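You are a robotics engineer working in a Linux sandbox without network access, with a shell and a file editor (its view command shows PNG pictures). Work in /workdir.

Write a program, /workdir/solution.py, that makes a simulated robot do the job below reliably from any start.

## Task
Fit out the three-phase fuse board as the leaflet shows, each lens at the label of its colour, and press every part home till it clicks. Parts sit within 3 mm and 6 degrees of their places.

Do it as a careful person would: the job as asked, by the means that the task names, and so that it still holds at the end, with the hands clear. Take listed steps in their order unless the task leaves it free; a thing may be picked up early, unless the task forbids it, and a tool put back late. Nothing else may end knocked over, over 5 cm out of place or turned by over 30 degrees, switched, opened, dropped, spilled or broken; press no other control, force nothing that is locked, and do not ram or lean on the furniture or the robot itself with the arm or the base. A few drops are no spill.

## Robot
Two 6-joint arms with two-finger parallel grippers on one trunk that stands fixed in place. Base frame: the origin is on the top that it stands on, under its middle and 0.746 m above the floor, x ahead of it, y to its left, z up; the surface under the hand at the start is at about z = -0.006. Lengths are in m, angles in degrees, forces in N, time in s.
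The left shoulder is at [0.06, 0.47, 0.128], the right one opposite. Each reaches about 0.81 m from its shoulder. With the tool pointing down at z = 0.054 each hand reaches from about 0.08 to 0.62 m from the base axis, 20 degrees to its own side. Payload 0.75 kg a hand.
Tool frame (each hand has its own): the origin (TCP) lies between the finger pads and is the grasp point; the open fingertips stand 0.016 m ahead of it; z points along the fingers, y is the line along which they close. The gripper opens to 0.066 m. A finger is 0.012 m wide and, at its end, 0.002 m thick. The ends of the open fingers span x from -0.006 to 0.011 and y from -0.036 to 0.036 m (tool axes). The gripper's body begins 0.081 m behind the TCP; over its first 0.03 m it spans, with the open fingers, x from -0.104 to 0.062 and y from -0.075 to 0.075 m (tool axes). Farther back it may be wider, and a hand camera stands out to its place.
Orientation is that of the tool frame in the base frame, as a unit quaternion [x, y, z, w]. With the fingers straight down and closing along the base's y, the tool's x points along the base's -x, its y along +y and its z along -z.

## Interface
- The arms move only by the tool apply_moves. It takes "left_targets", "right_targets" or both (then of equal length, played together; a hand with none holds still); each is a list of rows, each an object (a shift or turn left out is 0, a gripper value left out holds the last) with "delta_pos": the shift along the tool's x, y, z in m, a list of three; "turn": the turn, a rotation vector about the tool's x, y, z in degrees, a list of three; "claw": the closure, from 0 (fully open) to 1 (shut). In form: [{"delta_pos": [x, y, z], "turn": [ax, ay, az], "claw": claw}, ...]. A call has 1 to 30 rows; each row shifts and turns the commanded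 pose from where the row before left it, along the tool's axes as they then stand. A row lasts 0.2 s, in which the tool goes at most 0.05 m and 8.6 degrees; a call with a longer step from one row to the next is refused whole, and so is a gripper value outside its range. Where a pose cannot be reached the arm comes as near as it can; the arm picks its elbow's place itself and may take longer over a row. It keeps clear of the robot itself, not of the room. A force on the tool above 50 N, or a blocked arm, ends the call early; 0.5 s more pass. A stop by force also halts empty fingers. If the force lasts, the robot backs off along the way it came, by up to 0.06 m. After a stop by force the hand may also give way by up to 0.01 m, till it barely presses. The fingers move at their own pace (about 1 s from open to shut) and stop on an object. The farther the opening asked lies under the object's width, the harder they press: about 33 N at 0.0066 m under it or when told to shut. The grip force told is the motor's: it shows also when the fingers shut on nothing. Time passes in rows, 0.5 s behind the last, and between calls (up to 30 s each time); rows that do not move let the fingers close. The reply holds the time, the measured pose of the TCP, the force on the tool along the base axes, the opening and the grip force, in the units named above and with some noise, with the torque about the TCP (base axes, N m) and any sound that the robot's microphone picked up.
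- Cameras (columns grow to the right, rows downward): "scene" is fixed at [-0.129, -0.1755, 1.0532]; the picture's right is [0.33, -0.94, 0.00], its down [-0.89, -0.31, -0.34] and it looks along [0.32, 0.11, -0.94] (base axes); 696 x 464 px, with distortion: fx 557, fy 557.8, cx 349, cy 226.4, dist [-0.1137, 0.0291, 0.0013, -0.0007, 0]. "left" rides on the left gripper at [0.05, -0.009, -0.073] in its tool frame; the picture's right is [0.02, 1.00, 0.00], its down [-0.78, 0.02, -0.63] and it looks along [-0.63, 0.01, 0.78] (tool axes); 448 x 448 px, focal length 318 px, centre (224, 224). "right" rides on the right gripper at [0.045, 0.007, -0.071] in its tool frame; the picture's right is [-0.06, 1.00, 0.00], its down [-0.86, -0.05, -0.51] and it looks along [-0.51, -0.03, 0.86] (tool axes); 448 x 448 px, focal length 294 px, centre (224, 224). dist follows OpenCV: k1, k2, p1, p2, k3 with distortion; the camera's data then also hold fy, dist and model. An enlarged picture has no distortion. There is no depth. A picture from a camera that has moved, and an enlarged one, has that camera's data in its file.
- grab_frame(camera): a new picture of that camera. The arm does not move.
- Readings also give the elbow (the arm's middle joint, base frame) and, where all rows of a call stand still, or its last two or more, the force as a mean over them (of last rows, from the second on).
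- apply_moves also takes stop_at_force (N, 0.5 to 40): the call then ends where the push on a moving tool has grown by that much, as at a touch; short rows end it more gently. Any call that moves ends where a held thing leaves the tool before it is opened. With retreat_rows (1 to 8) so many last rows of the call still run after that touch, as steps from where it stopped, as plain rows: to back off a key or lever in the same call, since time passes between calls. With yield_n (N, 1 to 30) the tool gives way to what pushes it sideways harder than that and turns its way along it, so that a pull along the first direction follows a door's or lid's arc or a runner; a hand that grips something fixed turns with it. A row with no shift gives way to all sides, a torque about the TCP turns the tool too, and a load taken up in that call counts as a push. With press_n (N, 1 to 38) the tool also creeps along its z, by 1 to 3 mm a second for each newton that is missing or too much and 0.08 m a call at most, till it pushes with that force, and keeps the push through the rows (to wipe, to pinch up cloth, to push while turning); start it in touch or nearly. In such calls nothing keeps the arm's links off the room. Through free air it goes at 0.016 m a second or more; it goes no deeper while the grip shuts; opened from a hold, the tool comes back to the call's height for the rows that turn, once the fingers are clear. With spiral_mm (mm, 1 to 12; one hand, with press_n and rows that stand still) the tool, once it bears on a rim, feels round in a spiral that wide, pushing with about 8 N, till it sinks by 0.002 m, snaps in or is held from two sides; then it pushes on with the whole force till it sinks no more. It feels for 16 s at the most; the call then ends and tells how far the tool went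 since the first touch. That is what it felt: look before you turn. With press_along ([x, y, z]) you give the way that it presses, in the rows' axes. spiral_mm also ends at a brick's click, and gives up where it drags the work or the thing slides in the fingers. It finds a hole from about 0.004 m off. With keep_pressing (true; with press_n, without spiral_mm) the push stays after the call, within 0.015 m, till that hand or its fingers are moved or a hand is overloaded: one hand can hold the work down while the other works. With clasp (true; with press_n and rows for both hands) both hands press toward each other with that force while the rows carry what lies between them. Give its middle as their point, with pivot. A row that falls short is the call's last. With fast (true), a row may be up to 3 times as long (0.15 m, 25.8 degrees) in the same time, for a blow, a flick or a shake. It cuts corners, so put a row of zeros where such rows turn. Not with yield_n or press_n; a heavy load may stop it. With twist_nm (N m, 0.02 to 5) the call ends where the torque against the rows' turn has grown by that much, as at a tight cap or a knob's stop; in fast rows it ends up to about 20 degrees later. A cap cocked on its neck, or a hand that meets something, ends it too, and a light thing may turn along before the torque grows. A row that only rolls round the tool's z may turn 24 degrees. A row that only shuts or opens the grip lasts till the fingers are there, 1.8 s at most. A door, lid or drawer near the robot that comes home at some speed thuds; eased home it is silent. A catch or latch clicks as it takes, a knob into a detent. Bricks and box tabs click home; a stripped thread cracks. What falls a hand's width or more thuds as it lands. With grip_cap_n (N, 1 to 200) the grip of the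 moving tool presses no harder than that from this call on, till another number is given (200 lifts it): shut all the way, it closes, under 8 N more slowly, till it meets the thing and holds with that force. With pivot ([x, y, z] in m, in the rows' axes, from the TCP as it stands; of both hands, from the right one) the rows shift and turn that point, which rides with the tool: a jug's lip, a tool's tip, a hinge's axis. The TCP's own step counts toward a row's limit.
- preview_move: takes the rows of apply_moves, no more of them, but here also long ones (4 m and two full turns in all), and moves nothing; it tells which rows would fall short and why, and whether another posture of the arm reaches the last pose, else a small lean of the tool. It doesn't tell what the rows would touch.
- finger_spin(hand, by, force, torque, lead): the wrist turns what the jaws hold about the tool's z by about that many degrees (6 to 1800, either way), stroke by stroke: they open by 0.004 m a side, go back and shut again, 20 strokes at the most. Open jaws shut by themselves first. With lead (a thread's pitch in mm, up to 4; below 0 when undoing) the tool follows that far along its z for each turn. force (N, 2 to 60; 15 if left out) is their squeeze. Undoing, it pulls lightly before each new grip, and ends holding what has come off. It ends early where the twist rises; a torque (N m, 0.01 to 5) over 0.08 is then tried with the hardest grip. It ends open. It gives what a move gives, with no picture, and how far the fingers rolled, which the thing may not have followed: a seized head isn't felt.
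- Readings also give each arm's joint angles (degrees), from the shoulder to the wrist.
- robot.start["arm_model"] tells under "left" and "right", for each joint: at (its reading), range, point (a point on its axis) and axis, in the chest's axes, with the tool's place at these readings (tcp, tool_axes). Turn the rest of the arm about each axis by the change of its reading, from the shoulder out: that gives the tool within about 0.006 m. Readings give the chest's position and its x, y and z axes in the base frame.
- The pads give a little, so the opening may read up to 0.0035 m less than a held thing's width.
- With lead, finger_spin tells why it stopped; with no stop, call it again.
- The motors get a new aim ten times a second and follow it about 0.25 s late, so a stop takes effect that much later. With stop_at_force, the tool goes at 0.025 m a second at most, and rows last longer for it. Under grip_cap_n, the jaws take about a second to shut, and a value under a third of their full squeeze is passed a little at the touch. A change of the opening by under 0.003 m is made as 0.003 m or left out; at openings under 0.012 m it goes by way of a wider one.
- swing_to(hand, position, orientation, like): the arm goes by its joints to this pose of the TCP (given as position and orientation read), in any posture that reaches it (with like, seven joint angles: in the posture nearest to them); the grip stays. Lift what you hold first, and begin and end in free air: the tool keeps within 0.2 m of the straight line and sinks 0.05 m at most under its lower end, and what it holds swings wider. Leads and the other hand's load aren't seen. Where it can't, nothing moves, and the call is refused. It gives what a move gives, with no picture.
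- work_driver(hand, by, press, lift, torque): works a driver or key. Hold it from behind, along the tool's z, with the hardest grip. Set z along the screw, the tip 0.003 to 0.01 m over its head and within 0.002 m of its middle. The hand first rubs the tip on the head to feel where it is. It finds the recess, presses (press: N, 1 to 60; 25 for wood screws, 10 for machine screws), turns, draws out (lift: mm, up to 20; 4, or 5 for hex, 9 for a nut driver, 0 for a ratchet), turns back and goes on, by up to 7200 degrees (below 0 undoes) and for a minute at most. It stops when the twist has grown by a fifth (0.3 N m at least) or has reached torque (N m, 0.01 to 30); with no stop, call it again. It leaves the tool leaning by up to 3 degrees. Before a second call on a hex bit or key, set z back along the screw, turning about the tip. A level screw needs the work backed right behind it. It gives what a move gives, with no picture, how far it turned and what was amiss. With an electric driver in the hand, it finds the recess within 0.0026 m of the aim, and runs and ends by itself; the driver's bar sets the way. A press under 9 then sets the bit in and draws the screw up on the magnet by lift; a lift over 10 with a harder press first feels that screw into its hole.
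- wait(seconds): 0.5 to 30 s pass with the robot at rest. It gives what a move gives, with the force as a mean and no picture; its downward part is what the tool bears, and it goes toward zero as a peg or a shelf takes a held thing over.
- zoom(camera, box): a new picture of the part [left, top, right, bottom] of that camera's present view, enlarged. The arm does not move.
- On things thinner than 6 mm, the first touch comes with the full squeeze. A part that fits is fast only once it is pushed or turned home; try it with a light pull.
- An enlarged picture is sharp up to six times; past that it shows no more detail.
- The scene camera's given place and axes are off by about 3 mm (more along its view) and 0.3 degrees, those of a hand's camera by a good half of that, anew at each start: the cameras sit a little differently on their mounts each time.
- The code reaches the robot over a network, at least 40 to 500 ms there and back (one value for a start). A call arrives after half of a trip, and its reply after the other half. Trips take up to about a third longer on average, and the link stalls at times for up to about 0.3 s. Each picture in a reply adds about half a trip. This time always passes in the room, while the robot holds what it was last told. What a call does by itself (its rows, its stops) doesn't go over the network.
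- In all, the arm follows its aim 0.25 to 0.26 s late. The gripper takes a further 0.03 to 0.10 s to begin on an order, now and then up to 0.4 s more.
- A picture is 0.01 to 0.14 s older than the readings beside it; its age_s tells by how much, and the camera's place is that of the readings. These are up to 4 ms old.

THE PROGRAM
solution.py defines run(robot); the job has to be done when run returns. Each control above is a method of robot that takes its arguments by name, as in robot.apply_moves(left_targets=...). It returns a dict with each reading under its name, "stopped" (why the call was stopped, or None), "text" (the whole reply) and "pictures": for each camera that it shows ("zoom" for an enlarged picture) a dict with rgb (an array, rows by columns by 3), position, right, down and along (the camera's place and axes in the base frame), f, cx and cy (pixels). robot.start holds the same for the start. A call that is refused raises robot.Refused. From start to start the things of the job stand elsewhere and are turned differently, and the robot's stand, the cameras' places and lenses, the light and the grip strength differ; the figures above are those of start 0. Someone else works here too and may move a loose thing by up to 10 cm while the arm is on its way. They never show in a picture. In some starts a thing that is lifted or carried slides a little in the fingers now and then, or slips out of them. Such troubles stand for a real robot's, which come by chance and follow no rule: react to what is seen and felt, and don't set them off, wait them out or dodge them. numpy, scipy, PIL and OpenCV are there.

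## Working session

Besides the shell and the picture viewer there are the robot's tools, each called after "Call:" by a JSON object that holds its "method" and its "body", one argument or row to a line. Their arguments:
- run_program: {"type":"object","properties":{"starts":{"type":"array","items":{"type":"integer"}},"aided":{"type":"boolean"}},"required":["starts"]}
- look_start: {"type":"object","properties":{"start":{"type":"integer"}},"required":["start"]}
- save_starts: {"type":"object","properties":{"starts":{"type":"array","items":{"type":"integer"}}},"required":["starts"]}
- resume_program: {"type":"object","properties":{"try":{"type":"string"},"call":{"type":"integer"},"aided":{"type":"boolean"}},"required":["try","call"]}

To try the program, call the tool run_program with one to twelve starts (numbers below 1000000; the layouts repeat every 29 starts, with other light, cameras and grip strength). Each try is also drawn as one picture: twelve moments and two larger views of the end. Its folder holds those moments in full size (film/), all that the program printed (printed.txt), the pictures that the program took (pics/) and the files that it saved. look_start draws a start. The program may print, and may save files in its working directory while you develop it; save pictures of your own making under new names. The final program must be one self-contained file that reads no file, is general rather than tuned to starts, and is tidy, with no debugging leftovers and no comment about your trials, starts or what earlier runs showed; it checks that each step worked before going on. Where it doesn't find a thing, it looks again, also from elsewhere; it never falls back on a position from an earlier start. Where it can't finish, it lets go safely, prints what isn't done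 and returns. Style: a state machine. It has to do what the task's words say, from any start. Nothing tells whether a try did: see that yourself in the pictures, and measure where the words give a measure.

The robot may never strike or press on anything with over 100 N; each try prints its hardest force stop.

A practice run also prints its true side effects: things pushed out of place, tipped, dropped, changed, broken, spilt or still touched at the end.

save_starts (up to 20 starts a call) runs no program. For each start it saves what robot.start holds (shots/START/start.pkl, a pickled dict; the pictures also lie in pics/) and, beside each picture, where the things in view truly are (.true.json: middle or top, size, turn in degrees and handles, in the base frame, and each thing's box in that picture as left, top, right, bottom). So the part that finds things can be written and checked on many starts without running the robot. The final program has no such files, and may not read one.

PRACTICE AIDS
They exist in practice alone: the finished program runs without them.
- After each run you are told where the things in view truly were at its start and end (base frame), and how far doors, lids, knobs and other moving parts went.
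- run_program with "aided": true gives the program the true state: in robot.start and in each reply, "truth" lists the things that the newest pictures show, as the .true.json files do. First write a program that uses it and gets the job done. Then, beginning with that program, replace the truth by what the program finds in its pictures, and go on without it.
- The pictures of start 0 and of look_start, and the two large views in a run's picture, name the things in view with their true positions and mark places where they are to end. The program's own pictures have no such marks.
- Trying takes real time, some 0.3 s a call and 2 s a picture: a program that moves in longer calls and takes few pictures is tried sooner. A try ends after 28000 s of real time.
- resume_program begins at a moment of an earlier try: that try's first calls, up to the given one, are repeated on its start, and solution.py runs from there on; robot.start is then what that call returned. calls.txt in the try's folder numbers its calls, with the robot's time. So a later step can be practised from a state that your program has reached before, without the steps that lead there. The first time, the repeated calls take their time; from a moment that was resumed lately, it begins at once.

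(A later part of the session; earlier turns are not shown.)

View /workdir/tmp/m.png

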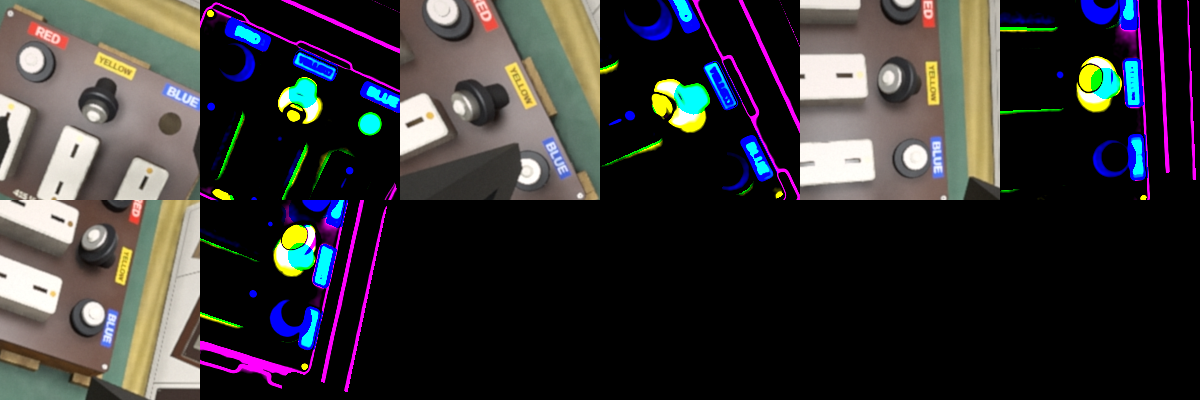

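```bash
cd /workdir && wc -l src/*.py && cat src/k_job.py
```

```text
    95 src/a_geom.py
   103 src/b_shape.py
   105 src/c_models.py
   211 src/d_view.py
    77 src/e_kin.py
   208 src/f_arm.py
    97 src/g_terrain.py
   114 src/h_parts.py
   156 src/i_bench.py
   231 src/j_routes.py
   589 src/k_job.py
  1986 total


# ---------------------------------------------------------------- the job

ORDER = ("base", "lamp", "carrier", "lens")
LAID_OUT = {"base": 1, "carrier": 1, "lamp": -1, "lens": -1}  # the side of the board on which each kind is racked
NAMES = {"base": "fuse base", "lamp": "lamp body", "carrier": "fuse carrier", "lens": "lens"}
CARRIES = {"base": "carrier", "lamp": "lens"}
NO_LOAD = np.zeros((0, 3))
# The distances (m) and the slants, ahead and outward, at which an arm looks at the board to learn its own errors.
BOARD_VIEWS = ((0.32, 0.4, 0), (0.2, 0.1, -0.7), (0.2, -0.2, 0), (0.34, 0, -0.2), (0.26, 0.3, -0.3), (0.3, 0, 0))
# Where a part feels for its seat, in mm away from the hand's camera and across.
FEELING = ((-0.3, 0), (-1.7, 0), (1.2, 0), (-0.3, -1.3), (-0.3, 1.3), (-3, 0), (2.6, 0), (-1.5, -1.5), (1, 1.5))


class Mishap(Exception):
    """A step has not gone as it should."""


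class Job:
    """The state machine: each state is a method that does one step, checks it and returns the next state.

    part is the part being worked on, column the column that it goes to, arm the arm that has it
    and hold the tool's pose in the part's frame.
    """

    def __init__(self, robot):
        self.robot = robot
        self.arms = [Arm(robot, "left"), Arm(robot, "right")]
        self.bench = self.routes = self.part = self.arm = self.attempt = None
        self.holding = False
        self.label_votes = np.zeros((3, 3))
        self.mishaps = self.looks = self.picks = 0

    def run(self):
        state = self.locate
        while state:
            note('STATE', state.__name__)  #D
            try:
                state = state()
            except (Mishap, self.robot.Refused, ValueError, IndexError, cv2.error) as trouble:
                note(traceback.format_exc()) if not isinstance(trouble, Mishap) else 0  #D
                print(f"{state.__name__}: {trouble}")
                self.mishaps += 1
                state = self.recover if self.mishaps < 28 else self.abandon if self.mishaps < 31 else None
        self.report()

    # ------------------------------------------------------------ moving

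    def travel(self, arm, goal, opening=None, alone=True):
        """Takes an arm over everything to these joint readings, after parking the other one."""
        for other in self.arms:
            if alone and other is not arm and np.abs(other.q - other.home).max() > 5:
                self.travel(other, other.home, alone=False)
        carrying = self.holding and arm is self.arm
        load = apply(inv(self.hold), self.routes.shape.hull) if carrying else NO_LOAD
        terrain = Terrain(self.bench.table[2, 3], self.bench.things + self.bench.clutter(self.part if self.holding else None))
        if not arm.glide(clear_path(arm, goal, terrain, load), opening=opening, rest=2):
            raise Mishap(f"the {arm.side} arm was stopped on its way")
        if not arm.aim_known:
            arm.swing(goal)

    def reach(self, arm, T, **options):
        """Travels to a pose of the tool."""
        q, room = arm.joints(T)
        self.attempt = arm, T
        if room < -3:
            raise Mishap(f"a pose is out of the {arm.side} arm's reach")
        self.travel(arm, q, **options)

    def move(self, arm, T, **options):
        """Goes straight to a pose of the tool."""
        self.attempt = arm, T
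        if not arm.line(T, **options):
            raise Mishap(f"the {arm.side} arm was stopped")

    def let_go(self, arm, width):
        """Opens the fingers and draws the hand back."""
        arm.send(opening=width + CLEARANCE, rest=2)
        self.holding = False
        self.move(arm, arm.T @ shift(-STANDOFF * Z), rest=1)

    # ------------------------------------------------------------ measuring

    def fit_board(self, view, starts, shift_px, turn_deg, prior):
        """The best fit of the board near any of these poses."""
        board = self.bench.board
        poses = [T for start in starts for T in coarse_poses(board, start, view, view.covered, shift_px, turn_deg, 0.05)]
        return max((Fit(board, T, [view], prior, (12, 6, 3)) for T in poses), key=lambda fit: fit.support)

    def read_labels(self, view, board):
        """Adds what a picture tells of the labels' colours."""
        for column, y in enumerate(COLUMNS):
            patch = np.array(list(itertools.product(LABEL_ROW + np.arange(-4, 5), y + np.arange(-18, 19), [0])))
            pixels = view.project(apply(board, patch * self.bench.scale * MM))
            if view.free(pixels, view.covered).all():
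                self.label_votes[column] += np.percentile(colourfulness(tints(sample(view.rgb, pixels[None])[0])), 70, axis=0)

    def label_colours(self):
        return max(itertools.permutations(range(3)), key=lambda colours: self.label_votes[range(3), colours].sum())

    def refit(self, view, T, reach, turn_deg, prior):
        """The best sighting of the part within reach mm of the pose T."""
        shape = self.routes.shape
        size = view.magnification(apply(T, shape.middle))
        turn_deg = 0 if self.part.kind in ROUND and T[2, 2] ** 2 > 0.95 else turn_deg
        poses = [T] + coarse_poses(shape, T, view, view.covered, reach * size, turn_deg, 0.07)
        return max((Sighting(self.part.kind, shape, each, view, prior) for each in poses), key=lambda each: each.evidence)

    def check_grip(self):
        if self.arm.opening < 0.008:
            raise Mishap(f"the {NAMES[self.part.kind]} is not in the fingers")

    def measure_hold(self):
        """Finds how the part sits in the fingers; returns the picture, with the part as covered.

        It can have shifted along the pads, turned about the line on which they close and rocked a little on their tips.
        """
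        self.check_grip()
        arm, shape, kind = self.arm, self.routes.shape, self.part.kind
        view = arm.look()
        pads, axes = arm.T @ shift(PAD), np.kron(np.eye(2), arm.T[:3, :3])
        slide = shift(-PAD) @ inv(self.hold) @ self.planned_hold @ shift(PAD)

        def sighting(spread, pitch=0, x=0, z=0):
            further = pose(rot((rotvec(slide)[1] + pitch) * Y), slide[:3, 3] * [1, 0, 1] + [x * MM, 0, z * MM])
            T = pads @ further @ shift(-PAD) @ inv(self.planned_hold)
            rocking = [3, 1.5 * spread, 2] if kind in ROUND else [5, 2.5 * spread, 1]
            prior = certainty(np.array([spread, 0.35, spread]) * MM, rocking)
            at_pads = axes.T @ lever(pads[:3, 3] - T[:3, 3])
            return Sighting(kind, shape, T, view, at_pads.T @ prior @ at_pads)

        best = sighting(2.5 if self.hold is self.planned_hold else 0.6)
        for enough, gain, pitches, shifts in ((0.95, 0, (0,), ((0, 0), (1.6, 1.3), (-1.6, -1.3))),
                                              (0.85, 0.55, (-24, -12, 0, 12, 24), ((0, 0), (-5, 0), (5, 0), (0, 5), (0, -4)))):
            if best.score < enough:
                slid = max((sighting(2.5, pitch, x, z) for pitch in pitches for x, z in shifts), key=lambda each: each.score)
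                best = slid if slid.score > best.score + max(0.03, gain * (1 - best.score)) else best
        note('hold', best.score, (shift(-PAD) @ inv(arm.T) @ best.T @ self.planned_hold @ shift(PAD))[:3, 3] / MM, rotvec(inv(arm.T) @ best.T @ self.planned_hold), (arm.opening - self.width) / MM); self.dbg = [(shape, best.T)]  #D
        if best.score < 0.55:
            show(view, self.dbg, 'badhold')  #D
            raise Mishap(f"the {NAMES[kind]} cannot be made out in the fingers")
        if self.hold is self.planned_hold: show(view, self.dbg, 'hold')  #D
        self.hold, self.part.T = inv(best.T) @ arm.T, best.T
        view.covered |= view.silhouette(shape, best.T, 5)
        return view

    def measure_board(self, view, near):
        """Finds the board as this arm sees it from here; near: it was just measured from close by."""
        if near:
            fit = Fit(self.bench.board, self.board, [view], certainty(0.001, 0.3), (6, 3))
        else:
            fit = self.fit_board(view, [self.bench.T], 25, 3, certainty(0.004, 0.8))
        note('board', fit.support, fit.seen, (fit.T - self.bench.T)[:3, 3] / MM, rotvec(inv(self.bench.T) @ fit.T)); show(view, [(self.bench.board, fit.T)] + self.dbg, 'board')  #D
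        if fit.support < 0.5 or fit.seen < 150:
            raise Mishap("the board cannot be made out")
        self.board = fit.T

    def seated(self, view, kind, column):
        """From 0 to 1: how well a picture of the measured board shows the right part in that seat."""
        seat = self.board @ self.bench.seat(kind, column)
        sighting = Sighting(kind, Shape(*showing(kind), self.bench.scale), seat, view, certainty(0.001, 1))
        in_place = norm((inv(seat) @ sighting.T)[:2, 3]) < 0.004
        return sighting.score * (in_place and sighting.colour in (None, self.label_colours()[column]))

    def seat(self, height=0.0):
        """The part's pose at that height over its seat."""
        return self.board @ self.place @ shift(height * Z)

    def height(self):
        """How high the held part stands over its seat."""
        return (inv(self.seat()) @ self.arm.T @ inv(self.hold))[2, 3]

    # ------------------------------------------------------------ states: finding things

    def locate(self):
        """Finds the board from above."""
        for arm in self.arms:
            arm.swing(arm.home)
            if not arm.find_fingertips():
                arm.swing(arm.home + [-30 * np.sign(arm.kin.shoulder[1]), 0, 0, 0, 0, 40])
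                arm.find_fingertips()
        middle, scale = shift([0.34, 0, 0.049]), 0.96
        self.bench = Bench(self.arms, Calibration(self.arms, shift(-0.04 * X) @ middle, scale))
        for y, arm in itertools.product((0, -0.12, 0.12), self.arms):
            self.travel(arm, viewpoint(arm, middle[:3, 3] + y * Y, 0.36, self.bench.fixed)[0])
            view = arm.look()
            starts = [shift((y + aside) * Y) @ middle for aside in np.arange(-0.2, 0.21, 0.1)]
            fit = self.fit_board(view, starts, 50, 15, certainty(0.02, 4))
            note('find', fit.support); show(view, [(self.bench.board, fit.T)], 'find')  #D
            if fit.support > 0.82:
                calibration = Calibration(self.arms, pose(fit.T[:3, :3], [*fit.T[:2, 3], middle[2, 3]]), scale)
                if calibration.learn(view, fit, scale):
                    self.bench = Bench(self.arms, calibration)
                    return self.calibrate
        print("The board was not found.")
        return self.finish

    def calibrate(self):
        """Looks at the board from several sides with each arm, to learn the arms' errors and the labels' colours."""
        bench = self.bench
        for arm in self.arms:
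            side, good = np.sign(arm.kin.shoulder[1]), 0
            for distance, x, y in BOARD_VIEWS:
                target = bench.T[:3, 3] + 0.02 * side * Y
                self.travel(arm, viewpoint(arm, target, distance, bench.fixed, np.array([x, y * side, -1]))[0])
                view = arm.look()
                fit = self.fit_board(view, [bench.T], *((40, 5) if good else (64, 12)), certainty(0.02, 4))
                if fit.support > 0.83 and bench.calibration.learn(view, fit, bench.scale):
                    self.read_labels(view, fit.T)
                    bench.rebuild()
                    good += 1
                else: show(view, [(bench.board, fit.T)], 'badcal')  #D
                note('cal', arm.side, fit.support, good, bench.calibration.surprise, bench.T[:3, 3] / MM, bench.scale * 100, arm.errors[:6])  #D
                if good == 3:
                    break
        note('labels', self.label_colours(), self.label_votes.ravel())  #D
        return self.survey

    def survey(self):
        """Looks at the racks on either side of the board and at the leaflet's ends behind them."""
        for arm in self.arms[::-1]:
            side = int(np.sign(arm.kin.shoulder[1]))
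            focus = apply(self.bench.T, np.array([0.13, 0.24 * side, -0.04]))
            self.travel(arm, viewpoint(arm, focus, 0.33, self.bench.fixed)[0])
            view = arm.look()
            self.bench.find_leaflet(view, side)
            self.bench.scan(view, focus)
        while len(self.bench.parts) < 12 and self.looks < 10:
            self.search([kind for kind in ORDER if sum(part.kind == kind for part in self.bench.parts) < 3])
        self.looks = 0
        compare(self)  #D
        return self.choose

    def search(self, kinds=None):
        """Looks where a missing part most likely lies."""
        self.looks += 1
        focus = self.bench.likeliest([LAID_OUT[kind] for kind in kinds or [self.routes.kind]])
        way = rot(137 * self.looks * Z) @ [min(0.03 * self.looks, 0.3), 0, -1]
        views = [viewpoint(arm, focus, 0.33, self.bench.fixed, way) for arm in self.arms]
        index = np.argmin([cost + 25 * norm(focus - arm.kin.shoulder) for arm, (_, cost) in zip(self.arms, views)])
        note('search', focus, index, views[index][1])  #D
        self.travel(self.arms[index], views[index][0], WIDEST)
        self.bench.scan(self.arms[index].look(), focus)
        return self.choose

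    def choose(self):
        """Picks the next part, its column and how to take it."""
        bench = self.bench
        vacant = [(kind, column) for kind in ORDER for column in range(3) if (kind, column) not in bench.fitted]
        if self.looks > 20 or self.picks > 60 or self.mishaps > 20:
            return self.finish
        if self.latched() < len(bench.fitted) or not vacant:
            return self.inspect
        kind = vacant[0][0]
        columns = [column for each, column in vacant if each == kind]
        if self.routes is None or self.routes.kind != kind:
            self.routes = Routes(kind, bench, self.arms)
        parts = [part for part in bench.parts if part.kind == kind]
        picks = {(part, column): self.routes.best_pick(part, column) for part in parts for column in columns
                 if kind != "lens" or part.colour == self.label_colours()[column]}
        if picks and FORCE_NUDGE.pop(kind, 0): self.part, self.column = max(picks, key=lambda pair: picks[pair][0]); return self.nudge  #D
        if picks and self.looks > 1 and all(np.isinf(pick[0]) for pick in picks.values()):
            self.part, self.column = max(picks, key=lambda pair: pair[0].score)
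            return self.nudge
        picks = {pair: pick for pair, pick in picks.items() if np.isfinite(pick[0])}
        if not picks:
            for part in parts:
                bench.forget(part)
            return self.search
        pairings = [list(zip(order, columns)) for order in itertools.permutations(parts + [None] * 2, len(columns))]
< truncated lines 285-321 >
...('refit', sighting.score, sighting.evidence, sighting.share, change[:3] / MM, np.degrees(change[3:]), self.sunk / MM); show(view, [(self.routes.shape, sighting.T)], 'refit')  #D
        part.score = sighting.score
        rival = self.bench.recognise(view, self.bench.middle(part)) if sighting.score < 0.93 else None
        if rival and rival.score > max(sighting.score + 0.05, 0.9) and rival.evidence > sighting.evidence + 15:
            self.bench.forget(part)
            self.bench.add(rival)
            return self.choose
        if sighting.score < 0.66 or sighting.share < 0.5 or sighting.colour != part.colour:
            self.bench.forget(part)
            return self.search
        part.T = shift(self.sunk * Z) @ sighting.T
        as_planned = norm(change[:3]) < 0.002 and norm(change[3:]) < np.radians(3)
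        return self.grasp if as_planned or self.routes.still_good(part, arm, self.hold, self.width) else self.choose

    def close_on(self, arm, T, width):
        """Moves the open fingers round the part and shuts them; returns whether they hold it as planned."""
        self.move(arm, T @ shift(-0.032 * Z), opening=width + CLEARANCE, learn=True)
        self.move(arm, T @ shift(-0.02 * Z), learn=True)
        note('pre', (inv(T) @ arm.T)[:3, 3] / MM)  #D
        self.move(arm, T, pace=0.007)
        note('at', (inv(T) @ arm.T)[:3, 3] / MM, rotvec(inv(T) @ arm.T), arm.force)  #D
        if norm(difference(T, arm.T)[:3]) > 0.006:
            return False
        arm.send(opening=0, rest=2)
        note('closed', arm.opening / MM, width / MM)  #D
        return -0.004 < arm.opening - width < 0.002

    def grasp(self):
        """Takes the part and lifts it."""
        arm = self.arm
        if not self.close_on(arm, shift(-self.sunk * Z) @ self.part.T @ self.hold, self.width):
            arm.failures.append(arm.T)
            self.let_go(arm, max(self.width, arm.opening))
            self.bench.forget(self.part)
            return self.search
        self.holding, self.planned_hold, self.looks, self.tries = True, self.hold, 0, 0
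        self.move(arm, shift(STANDOFF * Z) @ arm.T, rest=1)
        return self.route

    def route(self):
        """Decides by how the part is held whether it goes to its seat, to the table or to the other hand."""
        self.measure_hold()
        fit, put, give = self.routes.next_steps(self.part, self.column, self.arm, self.hold, self.width)
        note('route', fit[0], put[0], give[0])  #D
        self.place, self.placement, self.meeting = self.bench.seat(self.part.kind, self.column) @ fit[1], put[1:], give[1:]
        return (self.align, self.set_down, self.hand_over)[np.argmin([fit[0] + 1000 * (self.tries >= 3), put[0], give[0]])]

    def set_down(self):
        """Puts the part on the table, to take it anew."""
        arm, (release, rest) = self.arm, self.placement
        note('set down', release[:3, 3], angle(release[:3, 2], Z), lean(release @ self.hold))  #D
        self.reach(arm, shift(0.03 * Z) @ release @ self.hold)
        self.check_grip()
        self.move(arm, shift(0.012 * Z) @ release @ self.hold, learn=True)
        self.move(arm, shift(-0.005 * Z) @ release @ self.hold, pace=0.005)
        note('down', (arm.T - release @ self.hold)[:3, 3] / MM, arm.force)  #D
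        self.part.T = rest
        self.let_go(arm, self.width)
        return self.choose

    def hand_over(self):
        """Holds the part out and takes it with the other hand."""
        giver, taker, (meeting, hold, width) = self.arm, self.routes.other(self.arm), self.meeting
        note('meet', desc(self.hold), desc(hold), giver.joints(meeting @ self.hold), taker.joints(meeting @ hold))  #D
        self.reach(giver, meeting @ self.hold)
        self.measure_hold()
        self.reach(taker, self.part.T @ hold @ shift(-STANDOFF * Z), opening=WIDEST, alone=False)
        view = taker.look()
        view.covered |= view.silhouette(finger_shape(giver.opening), giver.T)
        sighting = self.refit(view, self.part.T, 20, 6, certainty(0.01, 3))
        note('refit', sighting.score, sighting.evidence, sighting.share, (sighting.T - self.part.T)[:3, 3] / MM); show(view, [(self.routes.shape, sighting.T), (finger_shape(giver.opening), giver.T)], 'meet')  #D
        if sighting.score < 0.55 or not self.close_on(taker, sighting.T @ hold, width):
            raise Mishap("the other hand could not take the part")
        width, self.arm, self.width = self.width, taker, width
        self.hold = self.planned_hold = hold
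        giver.send(opening=width + CLEARANCE, rest=2)
        self.move(giver, giver.T @ shift(-STANDOFF * Z))
        self.travel(giver, giver.home, alone=False)
        return self.route

    # ------------------------------------------------------------ states: fitting

    def align(self):
        """Brings the part just over its seat, by pictures that show both."""
        arm, hull = self.arm, self.routes.shape.hull
        self.entry = ENTRY[self.part.kind] * self.bench.scale * MM
        self.tries += 1
        self.board = self.bench.T
        self.reach(arm, self.seat(max(self.entry + 0.02, 0.04)) @ self.hold)
        note('hover', arm.side, arm.q, 'lean', lean(arm.T))  #D
        self.measure_board(self.measure_hold(), near=False)
        foot = hull[hull[:, 2] < hull[:, 2].min() + MM]
        for _ in range(4):
            self.move(arm, self.seat(self.entry + 0.011) @ self.hold, learn=True)
            self.move(arm, self.seat(self.entry + 0.008) @ self.hold, learn=True)
            self.move(arm, self.seat(self.entry + 0.006) @ self.hold, learn=True)
            _r = inv(self.seat()) @ arm.T @ inv(self.hold)  #D
            self.measure_board(self.measure_hold(), near=True)
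            miss = norm((apply(inv(self.seat()) @ self.part.T, foot) - foot)[:, :2]).max()
            note('miss', miss / MM, 'kin', _r[:3, 3] / MM, 'seen', (inv(self.seat()) @ self.part.T)[:3, 3] / MM, rotvec(inv(self.seat()) @ self.part.T))  #D
            if miss < 2 * MM:
                return self.insert
        raise Mishap(f"the {NAMES[self.part.kind]} does not come over its seat")

    def insert(self):
        """Lowers the part into its seat, feeling for it a little to the sides if need be, and presses it home."""
        arm = self.arm
        ahead = unit(np.cross(arm.T[:3, 1], Z))
        for along, across in FEELING[:3 + 2 * self.tries]:
            aside = shift((along * ahead + across * np.cross(Z, ahead)) * MM)
            for height in (0.004, 0.002):
                self.move(arm, aside @ self.seat(self.entry + height) @ self.hold, learn=True)
            note('peck', along, across, (inv(aside @ self.seat()) @ arm.T @ inv(self.hold))[:3, 3] / MM, self.entry / MM)  #D
            if self.push(aside, self.entry - 0.003, 33):
                self.let_go(arm, self.width)
                self.tries = 0
                return self.verify
            self.move(arm, self.seat(self.entry + 0.009) @ self.hold, learn=True)
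            self.move(arm, self.seat(self.entry + 0.006) @ self.hold, learn=True)
            self.measure_board(self.measure_hold(), near=True)
        raise Mishap(f"the {NAMES[self.part.kind]} does not enter its seat")

    def latched(self):
        return sum(arm.latched for arm in self.arms)

    def push(self, aside, rim, hardest):
        """Goes down in small steps, pressing harder where the part resists, until it clicks or the force is the hardest.

        Returns False, without having pressed hard, if the part stops above the height rim.
        """
        arm, latched, force, stuck = self.arm, self.latched(), 0, False
        for _ in range(25):
            before = self.height()
            if before < rim - 0.002:
                aside = shift((arm.T @ inv(self.hold) - self.seat(before))[:3, 3] * [0.7, 0.7, 0])
            step = 0.0015 if stuck else 0.003 if before > rim else np.clip(before + 0.001, 0.003, 0.007)
            strain = arm.strain(-force * Z, self.seat()[:3, 3])
            if not arm.line(aside @ self.seat(before - step) @ self.hold, strain=strain):
                return self.height() < rim
            note('push', force, arm.force, (inv(self.seat()) @ arm.T @ inv(self.hold))[:3, 3] / MM, rotvec(inv(self.seat()) @ arm.T @ inv(self.hold)))  #D
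            stuck = before - self.height() < 0.0012
            if self.latched() > latched or norm(arm.force) > 43 or force >= hardest:
                break
            if self.height() > rim:
                if stuck and force >= 8:
                    return False
                force += 4 * stuck
            elif stuck or self.height() < 0.002:
                force = min(force + np.clip(0.5 * (45 - norm(arm.force)), 2, 11), hardest)
        overrun = max(before - step - self.height(), 0)
        ease = arm.joints(shift(-overrun * Z) @ arm.T)[0] - arm.q - strain * max(1 - 6 / max(force, 1), 0)
        arm.send([arm.aim + ease / 2, arm.aim + ease])
        return True

    def verify(self):
        """Checks in a picture that the part sits in its seat, and that it has clicked and stayed fast."""
        bench, part = self.bench, self.part
        part.T = self.seat()
        view = self.arm.look()
        fingers, view.covered = view.covered, view.covered | view.silhouette(Shape(*showing(part.kind), bench.scale), part.T, 8)
        self.dbg = [(self.routes.shape, self.seat())]  #D
        self.measure_board(view, near=False)
        view.covered = fingers
        clicked = self.latched() > len(bench.fitted)
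        note('verify', part.kind, clicked, self.seated(view, part.kind, self.column))  #D
        if self.seated(view, part.kind, self.column) > (0.3 if clicked else 0.55):
            if clicked:
                bench.parts.remove(part)
                bench.fitted.append((part.kind, self.column))
                bench.rebuild()
                return self.choose
            if self.tries < 2:
                return self.press
        bench.forget(part)
        return self.search

    def press_on(self, kind, column):
        """Presses on a part in its seat from above, with the fingertips."""
        self.arm, self.hold, opening = best_press(self.bench, self.arms, kind, column)
        arm, self.place, self.board = self.arm, self.bench.seat(kind, column), self.bench.T
        self.reach(arm, self.seat(0.04) @ self.hold, opening=WIDEST)
        view = arm.look()
        view.covered |= view.silhouette(self.bench.shapes[kind], self.seat(), 15)
        self.measure_board(view, near=False)
        self.move(arm, self.seat(0.025) @ self.hold, opening=opening, learn=True, rest=3)
        self.move(arm, self.seat(0.014) @ self.hold, learn=True)
        self.move(arm, self.seat(0.011) @ self.hold, learn=True)
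        self.push(np.eye(4), np.inf, 55)
        self.move(arm, self.seat(0.04) @ self.hold)
        arm.send(opening=WIDEST, rest=2)

    def press(self):
        """Presses home a part that sits in its seat but is not fast."""
        self.tries += 1
        self.press_on(self.part.kind, self.column)
        return self.verify

    def uppermost(self):
        """The fitted parts that carry no other, the latest first."""
        fitted = self.bench.fitted
        return [(kind, column) for kind, column in fitted[::-1] if (CARRIES.get(kind), column) not in fitted]

    def inspect(self):
        """Looks over the whole board, at the end or after a part was heard to pop loose."""
        bench = self.bench
        arm = min(self.arms, key=lambda each: norm(each.T[:3, 3] - bench.T[:3, 3]))
        self.travel(arm, viewpoint(arm, bench.T[:3, 3], 0.3, bench.fixed)[0], WIDEST)
        view = arm.look()
        self.dbg = []  #D
        self.measure_board(view, near=False)
        note('inspect', np.array([self.seated(view, *seat) for seat in self.uppermost()]) * 0.999)  #D
        popped = self.latched() < len(bench.fitted)
        gone = [seat for seat in self.uppermost() if self.seated(view, *seat) < 0.25]
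        bench.fitted = [seat for seat in bench.fitted if seat not in gone]
        bench.rebuild()
        if popped and gone:
            bench.suspect(bench.T[:3, 3], 0.15, 2)
            return self.choose
        return self.secure if popped else self.finish

    def secure(self):
        """Presses on the fitted parts in turn, until the one that came loose has clicked again."""
        self.mishaps += 5
        for kind, column in self.uppermost():
            if self.latched() < len(self.bench.fitted):
                self.press_on(kind, column)
        return self.choose

    # ------------------------------------------------------------ states: trouble and the end

    def recover(self):
        """Gets the hands into free air after a mishap and takes stock."""
        if self.routes is None:
            for arm in self.arms:
                arm.line(shift(0.04 * Z) @ arm.T)
            return self.locate if self.mishaps < 4 else None
        if self.attempt:
            self.attempt[0].failures.append(self.attempt[1])
        if self.holding and self.arm.opening < 0.008:
            self.holding, self.part.T = False, self.arm.T @ inv(self.hold)
            self.bench.forget(self.part)
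        for arm in sorted(self.arms, key=lambda each: each is self.arm):
            if np.abs(arm.q - arm.home).max() < 5:
                continue
            if not (self.holding and arm is self.arm):
                arm.send(opening=arm.opening + CLEARANCE, rest=2)
                arm.line(arm.T @ shift(-0.03 * Z))
            if arm.T[2, 3] < 0.15:
                arm.follow([arm.q - [0, raised, 0, 0, 0, 0] for raised in (1.5, 3, 4.5)])
            arm.swing(arm.q)
        if not self.holding:
            return self.choose
        self.tries += 1
        if self.tries < 5 and self.mishaps <= 20:
            return self.route
        self.placement = self.routes.next_steps(self.part, self.column, self.arm, self.hold, self.width)[1][1:]
        return self.set_down

    def abandon(self):
        """Lowers a part that is still held onto what is under it, and lets it go."""
        if self.holding:
            arm = self.arm
            points = np.vstack([apply(inv(self.hold), self.routes.shape.hull), finger_points(arm.opening), HAND_POINTS])
            arm.line(shift(self.bench.fixed.depth(apply(arm.T, points)) * Z) @ arm.T)
            self.let_go(arm, self.width)
        return self.finish

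    def finish(self):
        """Parks both hands clear of the board."""
        for arm in self.arms:
            self.travel(arm, arm.home, WIDEST, alone=False)

    def report(self):
        fitted = self.bench.fitted if self.bench else []
        missing = [f"{NAMES[kind]} {column + 1}" for kind in ORDER for column in range(3) if (kind, column) not in fitted]
        print("Not fitted (counted from the left): " + ", ".join(missing) if missing else "All twelve parts have clicked home.")


def run(robot):
    robot = Spy(robot)  #D
    Job(robot).run()
    robot.close()  #D
```

```bash
cd /workdir && cat src/h_parts.py src/i_bench.py && cat exp/t_dark.py
```

```text
# ---------------------------------------------------------------- recognising parts

def lying(tilts, step=10, turns=360):
    """Rotations of a part that is tipped about its x by these angles and then turned every way."""
    return [rot(yaw * Z) @ rot(tilt * X) for tilt in tilts for yaw in range(0, turns, step)]


RESTS = {"base": lying((0, 180), turns=180) + lying((28, 90)) + [R @ rot(90 * Y) for R in lying((0,), 15)],
         "carrier": lying((0, 180), turns=180) + lying((43, 92, 112)),
         "lamp": lying((0,), turns=1) + lying((25,), 45) + lying((70, 135), 15),
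         "lens": lying((0, 180), turns=1) + lying((30, 150), 45) + lying((100,), 30)}
LEVEL_RESTS = {"base": (0, 29, 90, 180), "carrier": (0, 43, 111, 180), "lamp": (0, 70, 135), "lens": (0, 180)}
ROUND = ("lamp", "lens")
COLOURS = ("red", "yellow", "blue")


def tints(rgb):
    """Red and blue against green, and brightness, on a logarithmic scale."""
    return np.log(rgb + 12) @ np.array([[1, 0, 1 / 3], [-1, -1, 1 / 3], [0, 1, 1 / 3]], np.float32)


def colourfulness(tint):
    """How red, how yellow and how blue a tint is."""
    red, blue = tint[..., 0], tint[..., 1]
    return np.stack([red + np.minimum(blue, 0) / 2, -blue - np.maximum(red - 0.3, 0), (blue - red) * 0.8], -1)


def strangeness(view, grounds, reach):
    """From 0 to 1 for each pixel: how unlike it is to the grounds (masks) within reach pixels of it."""
    tint = tints(cv2.GaussianBlur(view.rgb, (0, 0), 1.0))
    nearest = np.full(view.covered.shape, np.inf, np.float32)
    for mask in grounds:
        samples = tint[(mask > 0) & (view.covered == 0)][::5]
        if len(samples) < 20:
            continue
        mean, weight = np.median(samples, 0), np.diag(np.array([0.05, 0.07, 0.4]) ** -2)
        for _ in range(3):
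            distances = np.sum((samples - mean) @ weight * (samples - mean), 1)
            usual = samples[distances <= max(7, np.median(distances))]
            mean, weight = usual.mean(0), inv(np.cov(usual.T) + np.diag([0.015, 0.02, 0.1]) ** 2)
        distances = np.sqrt(np.sum((tint - mean) @ weight * (tint - mean), -1))
        nearest = np.where(cv2.distanceTransform(1 - mask, cv2.DIST_L2, 3) < reach, np.minimum(nearest, distances), nearest)
    return np.where(np.isfinite(nearest) & (view.covered == 0), np.clip((nearest - 2.5) / 1.5, 0, 1), 0).astype(np.float32)


def surface(shape, T, view):
    """Pixels that show a shape, the material at each, and for how many pixels each stands."""
    v, u = np.nonzero(grown(view.silhouette(shape, T), -2) > view.covered)
    every = len(u) // 600 + 1
    pixels = np.c_[u, v][::every]
    eye = apply(inv(T), view.T[:3, 3])
    entries = shape.hits(eye, eye + view.rays(pixels) @ T[:3, :3])
    return pixels, np.array(shape.materials)[entries.argmin(0)], every


class Sighting(Fit):
    """A part as fitted in one picture.

    score (0 to 1) tells how well its edges and colours agree, evidence how much of the picture it explains.
    """

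    def __init__(self, kind, shape, T, view, prior, expected=None):
        size = view.magnification(apply(T, shape.middle))
        super().__init__(shape, T, [view], prior, (max(6, 3.3 * size), max(4, 1.7 * size), 3), expected=expected)
        self.kind, self.colour, self.score, self.evidence = kind, None, 0.0, 0.0
        pixels, materials, every = surface(shape, self.T, view)
        body = ~np.isin(materials, (BRASS, STEEL))
        if body.sum() < 30:
            return
        tint = tints(view.rgb[pixels[:, 1], pixels[:, 0]])
        usual, vivid = np.median(tint[body], 0), colourfulness(tint)
        if kind == "lens":
            self.colour = int(colourfulness(usual).argmax())
            right = vivid[:, self.colour] > max(0.4, 0.55 * colourfulness(usual).max())
        elif kind == "lamp":
            bright = np.percentile(tint[~body, 2], 80) if np.sum(~body) > 20 else np.log(120)
            right = (vivid.max(1) < 0.5) & (~body | (tint[:, 2] < bright - 0.3))
        else:
            white = (vivid.max(1) < 0.5) & (norm(tint[:, :2] - usual[:2]) < 0.22) & (usual[2] > np.log(70))
            right = np.where(body, white, tint[:, 1] < usual[1] - 0.1)
        agreement = np.mean(right * (0.4 + 0.6 * view.strange[pixels[:, 1], pixels[:, 0]]))
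        self.score = self.support * min(1.0, 0.15 + agreement)
        self.evidence = self.seen / size * (self.support - 0.55) + len(pixels) * every / size ** 2 * (agreement - 0.6) / 15
        self.agreement = agreement  #D


def guesses(kind, shape, view, spot, ground):
    """Poses in which a part may rest near a pixel, by the edges that its outline would meet."""
    k = min(1.0, 25 * MM / shape.radius / view.magnification(view.on_level(spot, ground)))
    reach, pad = 18, 30
    windows = np.lib.stride_tricks.sliding_window_view(
        np.pad(edge_maps(view.rgb, k), ((0, 0), (pad, pad), (pad, pad))), (2 * reach + 1,) * 2, (1, 2))

    def resting(R, pixel):
        return pose(R, view.on_level(pixel, ground - np.min((shape.hull - shape.middle) @ R[2])) - R @ shape.middle)

    found, uncovered = [], np.zeros_like(view.covered)
    for R in RESTS[kind]:
        outline = Outline(shape, resting(R, spot), view, uncovered)
        if outline.share < 0.5:
            continue
        u, v = ((outline.pixels + 0.5) * k + pad - reach).astype(int).T
        ways = bearing(outline.across)
        darker, paler = (outline.length * np.where(unlikely, 0.6, 1) for unlikely in (outline.dark, outline.pale))
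        score = np.maximum(windows[ways, v, u] * np.float32(darker)[:, None, None],
                           windows[ways - BEARINGS // 2, v, u] * np.float32(paler)[:, None, None]).sum(0)
        v, u = np.unravel_index(score.argmax(), score.shape)
        found.append((score[v, u] / outline.length.sum(), round(R[2, 2], 2), resting(R, spot + (np.array([u, v]) - reach) / k)))
    found.sort(key=lambda each: -each[0])
    tilts = [tilt for _, tilt, _ in found]
    return [T for rank, (score, tilt, T) in enumerate(found)
            if (rank < 4 or tilts[:rank].count(tilt) < 2) and score > max(0.2, 0.65 * found[0][0])]


# ---------------------------------------------------------------- the table as it is known

class Bench:
    """The board with what is fitted to it, the things round it and the loose parts.

    doubt tells for each of some places on the table how likely an unknown part lies there.
    """

    PLACES = np.array(list(itertools.product(np.arange(0.0, 0.67, 0.02), np.arange(-0.68, 0.69, 0.02), [0.01])))

    def __init__(self, arms, calibration):
        self.calibration = calibration
        self.stand = stand_shape([arm.kin.shoulder for arm in arms])
        self.leaflet = {side: shift([0.145, 0.3 * side, 0]) for side in SIDES}
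        self.fitted, self.parts, self.oddities = [], [], []
        self.rebuild()
        beyond_mat = np.abs(apply(inv(self.T), self.PLACES)[:, :2]) - np.array([0.135, 0.38]) * self.scale
        self.doubt = np.exp(-(norm(np.maximum(beyond_mat, 0)) / 0.1) ** 2) + 0.03

    def rebuild(self):
        """Makes the shapes and heights anew after the calibration or the board has changed."""
        self.T, self.scale = self.calibration.board, self.calibration.scale
        self.table = self.T @ shift(TABLE_LEVEL * self.scale * MM * Z)
        self.shapes, self.kit = part_shapes(self.scale), kit_shape(self.scale)
        self.board = board_shape(self.scale, self.fitted)
        level = self.table[2, 3]
        self.cards = [(leaflet_shape(side, margin=6), self.table @ corner) for side, corner in self.leaflet.items()]
        self.things = [(self.kit, self.T), (self.board, self.T), (self.stand, shift(level * Z)),
                       (WALLS, self.table)] + self.cards
        self.fixed = Terrain(level, self.things)

    def grounds(self, view):
        """Masks of the board, the racks, the mat, the robot's stand and the table in a picture."""
        board, warmth = view.silhouette(self.board, self.T), tints(view.rgb) @ [1, -1, 0]
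        racks = view.silhouette(self.kit, self.T, only=WOOD) > board | view.covered
        racks &= warmth > max(0.25, np.median(np.r_[warmth[racks], 0]))
        layers = [board, racks, view.silhouette(self.kit, self.T),
                  view.silhouette(self.stand, shift(self.table[2, 3] * Z)), view.silhouette(TABLE, self.table, -12)]
        hidden = np.maximum.accumulate([np.max([view.silhouette(*card) for card in self.cards], 0)] + layers)
        return [(layer > before).astype(np.uint8) for layer, before in zip(layers, hidden)]

    def find_leaflet(self, view, side):
        """Finds the corner of the leaflet on that side: the table's colour ends there."""
        mat, _, table = self.grounds(view)[2:]
        everywhere = view.silhouette(TABLE, self.table) > view.silhouette(self.kit, self.T, 8) | view.covered
        votes = (strangeness(view, [mat, table], view.size[0]) - 0.5) * everywhere
        end = leaflet_shape(side)
        corner = self.leaflet[side]
        for steps in ([shift(y * side * Y) for y in np.arange(-0.2, 0.02, 0.005)],
                      [shift(x * X) for x in np.arange(-0.02, 0.05, 0.004)],
                      [pose(rot(a * Z), y * Y) for a in range(-6, 7, 2) for y in np.arange(-0.021, 0.022, 0.003)]):
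            corner = max((corner @ step for step in steps), key=lambda T: np.sum(votes * view.silhouette(end, self.table @ T)))
        self.leaflet[side] = corner
        self.rebuild()

    def seat(self, kind, column):
        """A part's place in the board's frame."""
        return shift(seat_place(kind, column) * self.scale * MM)

    def middle(self, part):
        return apply(part.T, self.shapes[part.kind].middle)

    def clutter(self, but=None):
        return [(self.shapes[part.kind], part.T) for part in self.parts if part is not but]

    def suspect(self, place, spread, weight):
        """Notes that a part may lie about there."""
        self.doubt = self.doubt + weight * np.exp(-(norm(self.PLACES[:, :2] - place[:2]) / spread) ** 2)

    def forget(self, part):
        """Strikes a part from the list, so that it is looked for again round its last place."""
        self.parts.remove(part)
        self.suspect(self.middle(part), 0.1, 2)

    def likeliest(self, sides):
        """The place from which a look promises most, for parts that were laid out on these sides of the board."""
        open_ground = self.fixed.height(self.PLACES) < self.T[2, 3] + 0.06
        across = apply(inv(self.T), self.PLACES)[:, 1]
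        doubt = self.doubt * open_ground * np.where(np.any([across * side > -0.05 for side in sides], 0), 1, 0.2)
        distances = norm(self.PLACES[::3, None] - self.PLACES)
        return self.PLACES[::3][np.argmax(np.exp(-(distances / 0.13) ** 2) @ doubt * open_ground[::3])]

    def recognise(self, view, place):
        """The part that best explains what a picture shows at a place, or None."""
        spot, around = view.project(place), self.fixed.height(place + circle(0.014, 0, n=24), 4)
        found = []
        for kind, shape in self.shapes.items():
            for T in guesses(kind, shape, view, spot, np.percentile(around, 25)):
                sighting = Sighting(kind, shape, T, view, certainty([0.01, 0.01, 0.006], 3 if kind in ROUND else 8))
                propped = np.abs(angle(sighting.T[:3, 2], Z) - LEVEL_RESTS[kind]).min()
                sighting.evidence -= min(propped / 20, 1) * (5 if np.ptp(around) > 0.005 else 20)
                found.append(sighting)
        best = max(found, key=lambda each: each.evidence, default=None)
        if best: note('recognise', best.kind, angle(best.T[:3, 2], Z), best.score, best.evidence, best.share, place); show(view, [(self.shapes[best.kind], best.T)], 'zoom')  #D
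        if best is None or best.score < 0.66 or best.evidence < 30 or best.share < 0.7:
            return None
        inside = view.silhouette(self.shapes[best.kind], best.T) > 0
        if any(view.silhouette(self.shapes[part.kind], part.T)[inside].mean() > 0.5 for part in self.parts
               if part.score > best.score + 0.05 and norm(self.middle(part) - place) < 0.08):
            return None
        hull, ray = apply(best.T, self.shapes[best.kind].hull), view.rays(spot)
        rise = np.clip(0, self.fixed.depth(hull, -6), self.fixed.depth(hull, 6) + 0.004)
        best.T = shift(ray * rise / ray[2]) @ best.T
        return best

    def add(self, part):
        """Takes a sighting into the list, in place of an older one of the same part."""
        def same(other):
            distance = norm(self.middle(other) - self.middle(part))
            return distance < 0.012 or other.kind == part.kind and distance < 0.02

        self.parts = [other for other in self.parts if not same(other)] + [part]

    def scan(self, view, focus):
        """Brings the loose parts round focus up to date from a picture, and from enlargements of what stands out in it."""
        size = view.magnification(focus)
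        view.strange = strangeness(view, self.grounds(view), 10)
        view.strange[np.max([view.silhouette(*card, 3) for card in self.cards], 0) > 0] = 0
        everywhere = np.moveaxis(np.mgrid[:view.size[1], :view.size[0]][::-1], 0, -1)
        unexplained = view.strange * (norm(view.on_level(everywhere, focus[2]) - focus) < 0.22)
        unexplained[view.silhouette(print_shape(self.scale), self.T, 3 * size) > 0] = 0
        for kind, column in self.fitted:
            unexplained[view.silhouette(self.shapes[kind], self.T @ self.seat(kind, column), 6 * size) > 0] = 0
        for part in list(self.parts):
            mask = view.silhouette(self.shapes[part.kind], part.T)
            near = norm(self.middle(part) - focus) < 0.15
            if near and mask.sum() > 500 * size ** 2 and not (mask & view.covered).any() and view.strange[mask > 0].mean() < 0.25:
                note('gone', part.kind, self.middle(part), view.strange[mask > 0].mean())  #D
                self.forget(part)
            else:
                unexplained[grown(mask, 6 * size) > 0] = 0
        show(view, self.clutter() + [(self.kit, self.T)], 'scan', unexplained)  #D
        in_view = view.free(view.project(self.PLACES), grown(view.covered, 25 * size))
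        nearness = np.exp(-(norm(self.PLACES - focus) / 0.22) ** 6)
        self.doubt = self.doubt * (1 - nearness * np.where(in_view, 0.93, 0.3))
        for _ in range(14):
            blurred = cv2.GaussianBlur(unexplained, (0, 0), 6 * size)
            v, u = np.unravel_index(blurred.argmax(), blurred.shape)
            if blurred[v, u] < 0.55:
                break
            ray = view.on_level([u, v], self.table[2, 3] + np.arange(0.12, 0.009, -0.002)[:, None])
            place = ray[np.argmax(ray[:, 2] < self.fixed.height(ray) + 0.014)]
            half = min(0.06 / MM * view.magnification(place), 150)
            middle = np.clip([u, v], half + 1, view.size - half - 2)
            close = view.arm.look([*(middle - half), *(middle + half)])
            close.strange = sample(view.strange, view.project(view.T[:3, 3] + close.rays(everywhere)))
            part = self.recognise(close, place)
            cv2.circle(unexplained, (int(u), int(v)), int((10 if part else 22) * size), 0, -1)
            if part:
                self.add(part)
                unexplained[view.silhouette(self.shapes[part.kind], part.T, 5 * size) > 0] = 0
            else:
                self.oddities.append(place)
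                self.suspect(place, 0.03, 8 * 0.35 ** np.sum(norm(np.array(self.oddities) - place) < 0.04))
import sys; sys.path.insert(0,'/workdir'); sys.path.insert(0,'/workdir/exp')
from t_rival2 import *
def contrast(view, mask, reach):
    """From 0 to 1 for each pixel: how much darker or lighter it is than a ground (mask) round it."""
    light = tints(view.rgb)[..., 2]
    weight = ((mask > 0) & (view.covered == 0)).astype(np.float32)
    usual = weight
    for _ in range(4):
        off = np.abs(light - cv2.GaussianBlur(light * usual, (0, 0), reach) / (cv2.GaussianBlur(usual, (0, 0), reach) + 1e-6))
        usual = weight / (1 + (off / 0.1) ** 2)
    return np.clip((off - 0.12) / 0.12, 0, 1) * weight
run='021_83'; d,L=logof(run); ims=[]
lamp=np.array([0.386,0.05,0.064])
for rec in L['views']:
    if rec['tag']!='scan' or rec['n']<190: continue
    v,rec=load(run,rec['n'],'scan'); p=v.project(lamp)
    if not v.free(p[None],v.covered)[0]: continue
    b=benchof(run,rec); size=v.magnification(lamp); g=b.grounds(v)
    s=strangeness(v,g,10)
    top=v.silhouette(b.board,b.T,-3*size,only=BROWN)
    for k,c in b.fitted: top[v.silhouette(b.shapes[k],b.T@b.seat(k,c),4*size)>0]=0
    c=contrast(v,top,20*size)
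    u=np.maximum(s,c); u[v.silhouette(print_shape(b.scale),b.T,3*size)>0]=0
    for k,cc in b.fitted: u[v.silhouette(b.shapes[k],b.T@b.seat(k,cc),6*size)>0]=0
    bl=cv2.GaussianBlur(u,(0,0),6*size); m=np.zeros_like(top); cv2.circle(m,tuple(p.astype(int).tolist()),int(20*size),1,-1)
    print(rec['n'],size,bl[m>0].max(),(bl*(grown(m,15*size)==0)*top).max())
    c0=np.clip(p,100,348).astype(int); sl=np.s_[c0[1]-100:c0[1]+100,c0[0]-100:c0[0]+100]
    ims+=[np.hstack([v.raw[sl][...,::-1],(np.dstack([s,c,u])[sl]*255).astype(np.uint8)])]
grid(ims,3)
```

```bash
cd /workdir && sed -n 238,300p src/k_job.py
```

```text
        focus = self.bench.likeliest([LAID_OUT[kind] for kind in kinds or [self.routes.kind]])
        way = rot(137 * self.looks * Z) @ [min(0.03 * self.looks, 0.3), 0, -1]
        views = [viewpoint(arm, focus, 0.33, self.bench.fixed, way) for arm in self.arms]
        index = np.argmin([cost + 25 * norm(focus - arm.kin.shoulder) for arm, (_, cost) in zip(self.arms, views)])
        note('search', focus, index, views[index][1])  #D
        self.travel(self.arms[index], views[index][0], WIDEST)
        self.bench.scan(self.arms[index].look(), focus)
        return self.choose

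    def choose(self):
        """Picks the next part, its column and how to take it."""
        bench = self.bench
        vacant = [(kind, column) for kind in ORDER for column in range(3) if (kind, column) not in bench.fitted]
        if self.looks > 20 or self.picks > 60 or self.mishaps > 20:
            return self.finish
        if self.latched() < len(bench.fitted) or not vacant:
            return self.inspect
        kind = vacant[0][0]
        columns = [column for each, column in vacant if each == kind]
        if self.routes is None or self.routes.kind != kind:
            self.routes = Routes(kind, bench, self.arms)
        parts = [part for part in bench.parts if part.kind == kind]
        picks = {(part, column): self.routes.best_pick(part, column) for part in parts for column in columns
                 if kind != "lens" or part.colour == self.label_colours()[column]}
        if picks and FORCE_NUDGE.pop(kind, 0): self.part, self.column = max(picks, key=lambda pair: picks[pair][0]); return self.nudge  #D
        if picks and self.looks > 1 and all(np.isinf(pick[0]) for pick in picks.values()):
            self.part, self.column = max(picks, key=lambda pair: pair[0].score)
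            return self.nudge
        picks = {pair: pick for pair, pick in picks.items() if np.isfinite(pick[0])}
        if not picks:
            for part in parts:
                bench.forget(part)
            return self.search
        pairings = [list(zip(order, columns)) for order in itertools.permutations(parts + [None] * 2, len(columns))]
        pairing = min(pairings, key=lambda pairs: sum(picks[pair][0] if pair in picks else 1000 for pair in pairs))
        self.part, self.column = min(
            (pair for pair in pairing if pair in picks),
            key=lambda pair: (pair[0] is not self.part, max(picks[pair][0], 25), LAID_OUT[kind] * COLUMNS[pair[1]]))
        _, self.arm, spin, self.hold, self.width = picks[self.part, self.column]
        self.part.T = self.part.T @ spin
        note('choose', kind, self.column, _, self.arm.side, bench.middle(self.part), 'tilt', angle(self.part.T[:3, 2], Z), desc(self.hold), 'lean', lean(self.part.T @ self.hold))  #D
        return self.approach

    # ------------------------------------------------------------ states: taking and carrying

    def nudge(self):
        """Pushes a part that no hold reaches a little way along the table, with shut fingers."""
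        cost, arm, start, end = self.routes.best_nudge(self.part, self.column)
        note('nudge', cost, arm.side, self.bench.middle(self.part) / MM, start[:3, 3] / MM, end[:3, 3] / MM, lean(start))  #D
        if np.isfinite(cost):
            self.reach(arm, shift(STANDOFF * Z) @ start, opening=0)
            self.move(arm, shift(0.03 * Z) @ start, learn=True)
            for T in (start, end, shift(STANDOFF * Z) @ between(end, start, [0.2])[0]):
                self.move(arm, T, pace=0.007)
                note('nudged', (arm.T - T)[:3, 3] / MM, arm.force)  #D
        self.bench.forget(self.part)
        return self.search

    def approach(self):
        """Brings the open hand before the part and checks from close by what it is and how it lies.

        sunk is how much lower than reckoned the ground under the part looks from here.
        """
```

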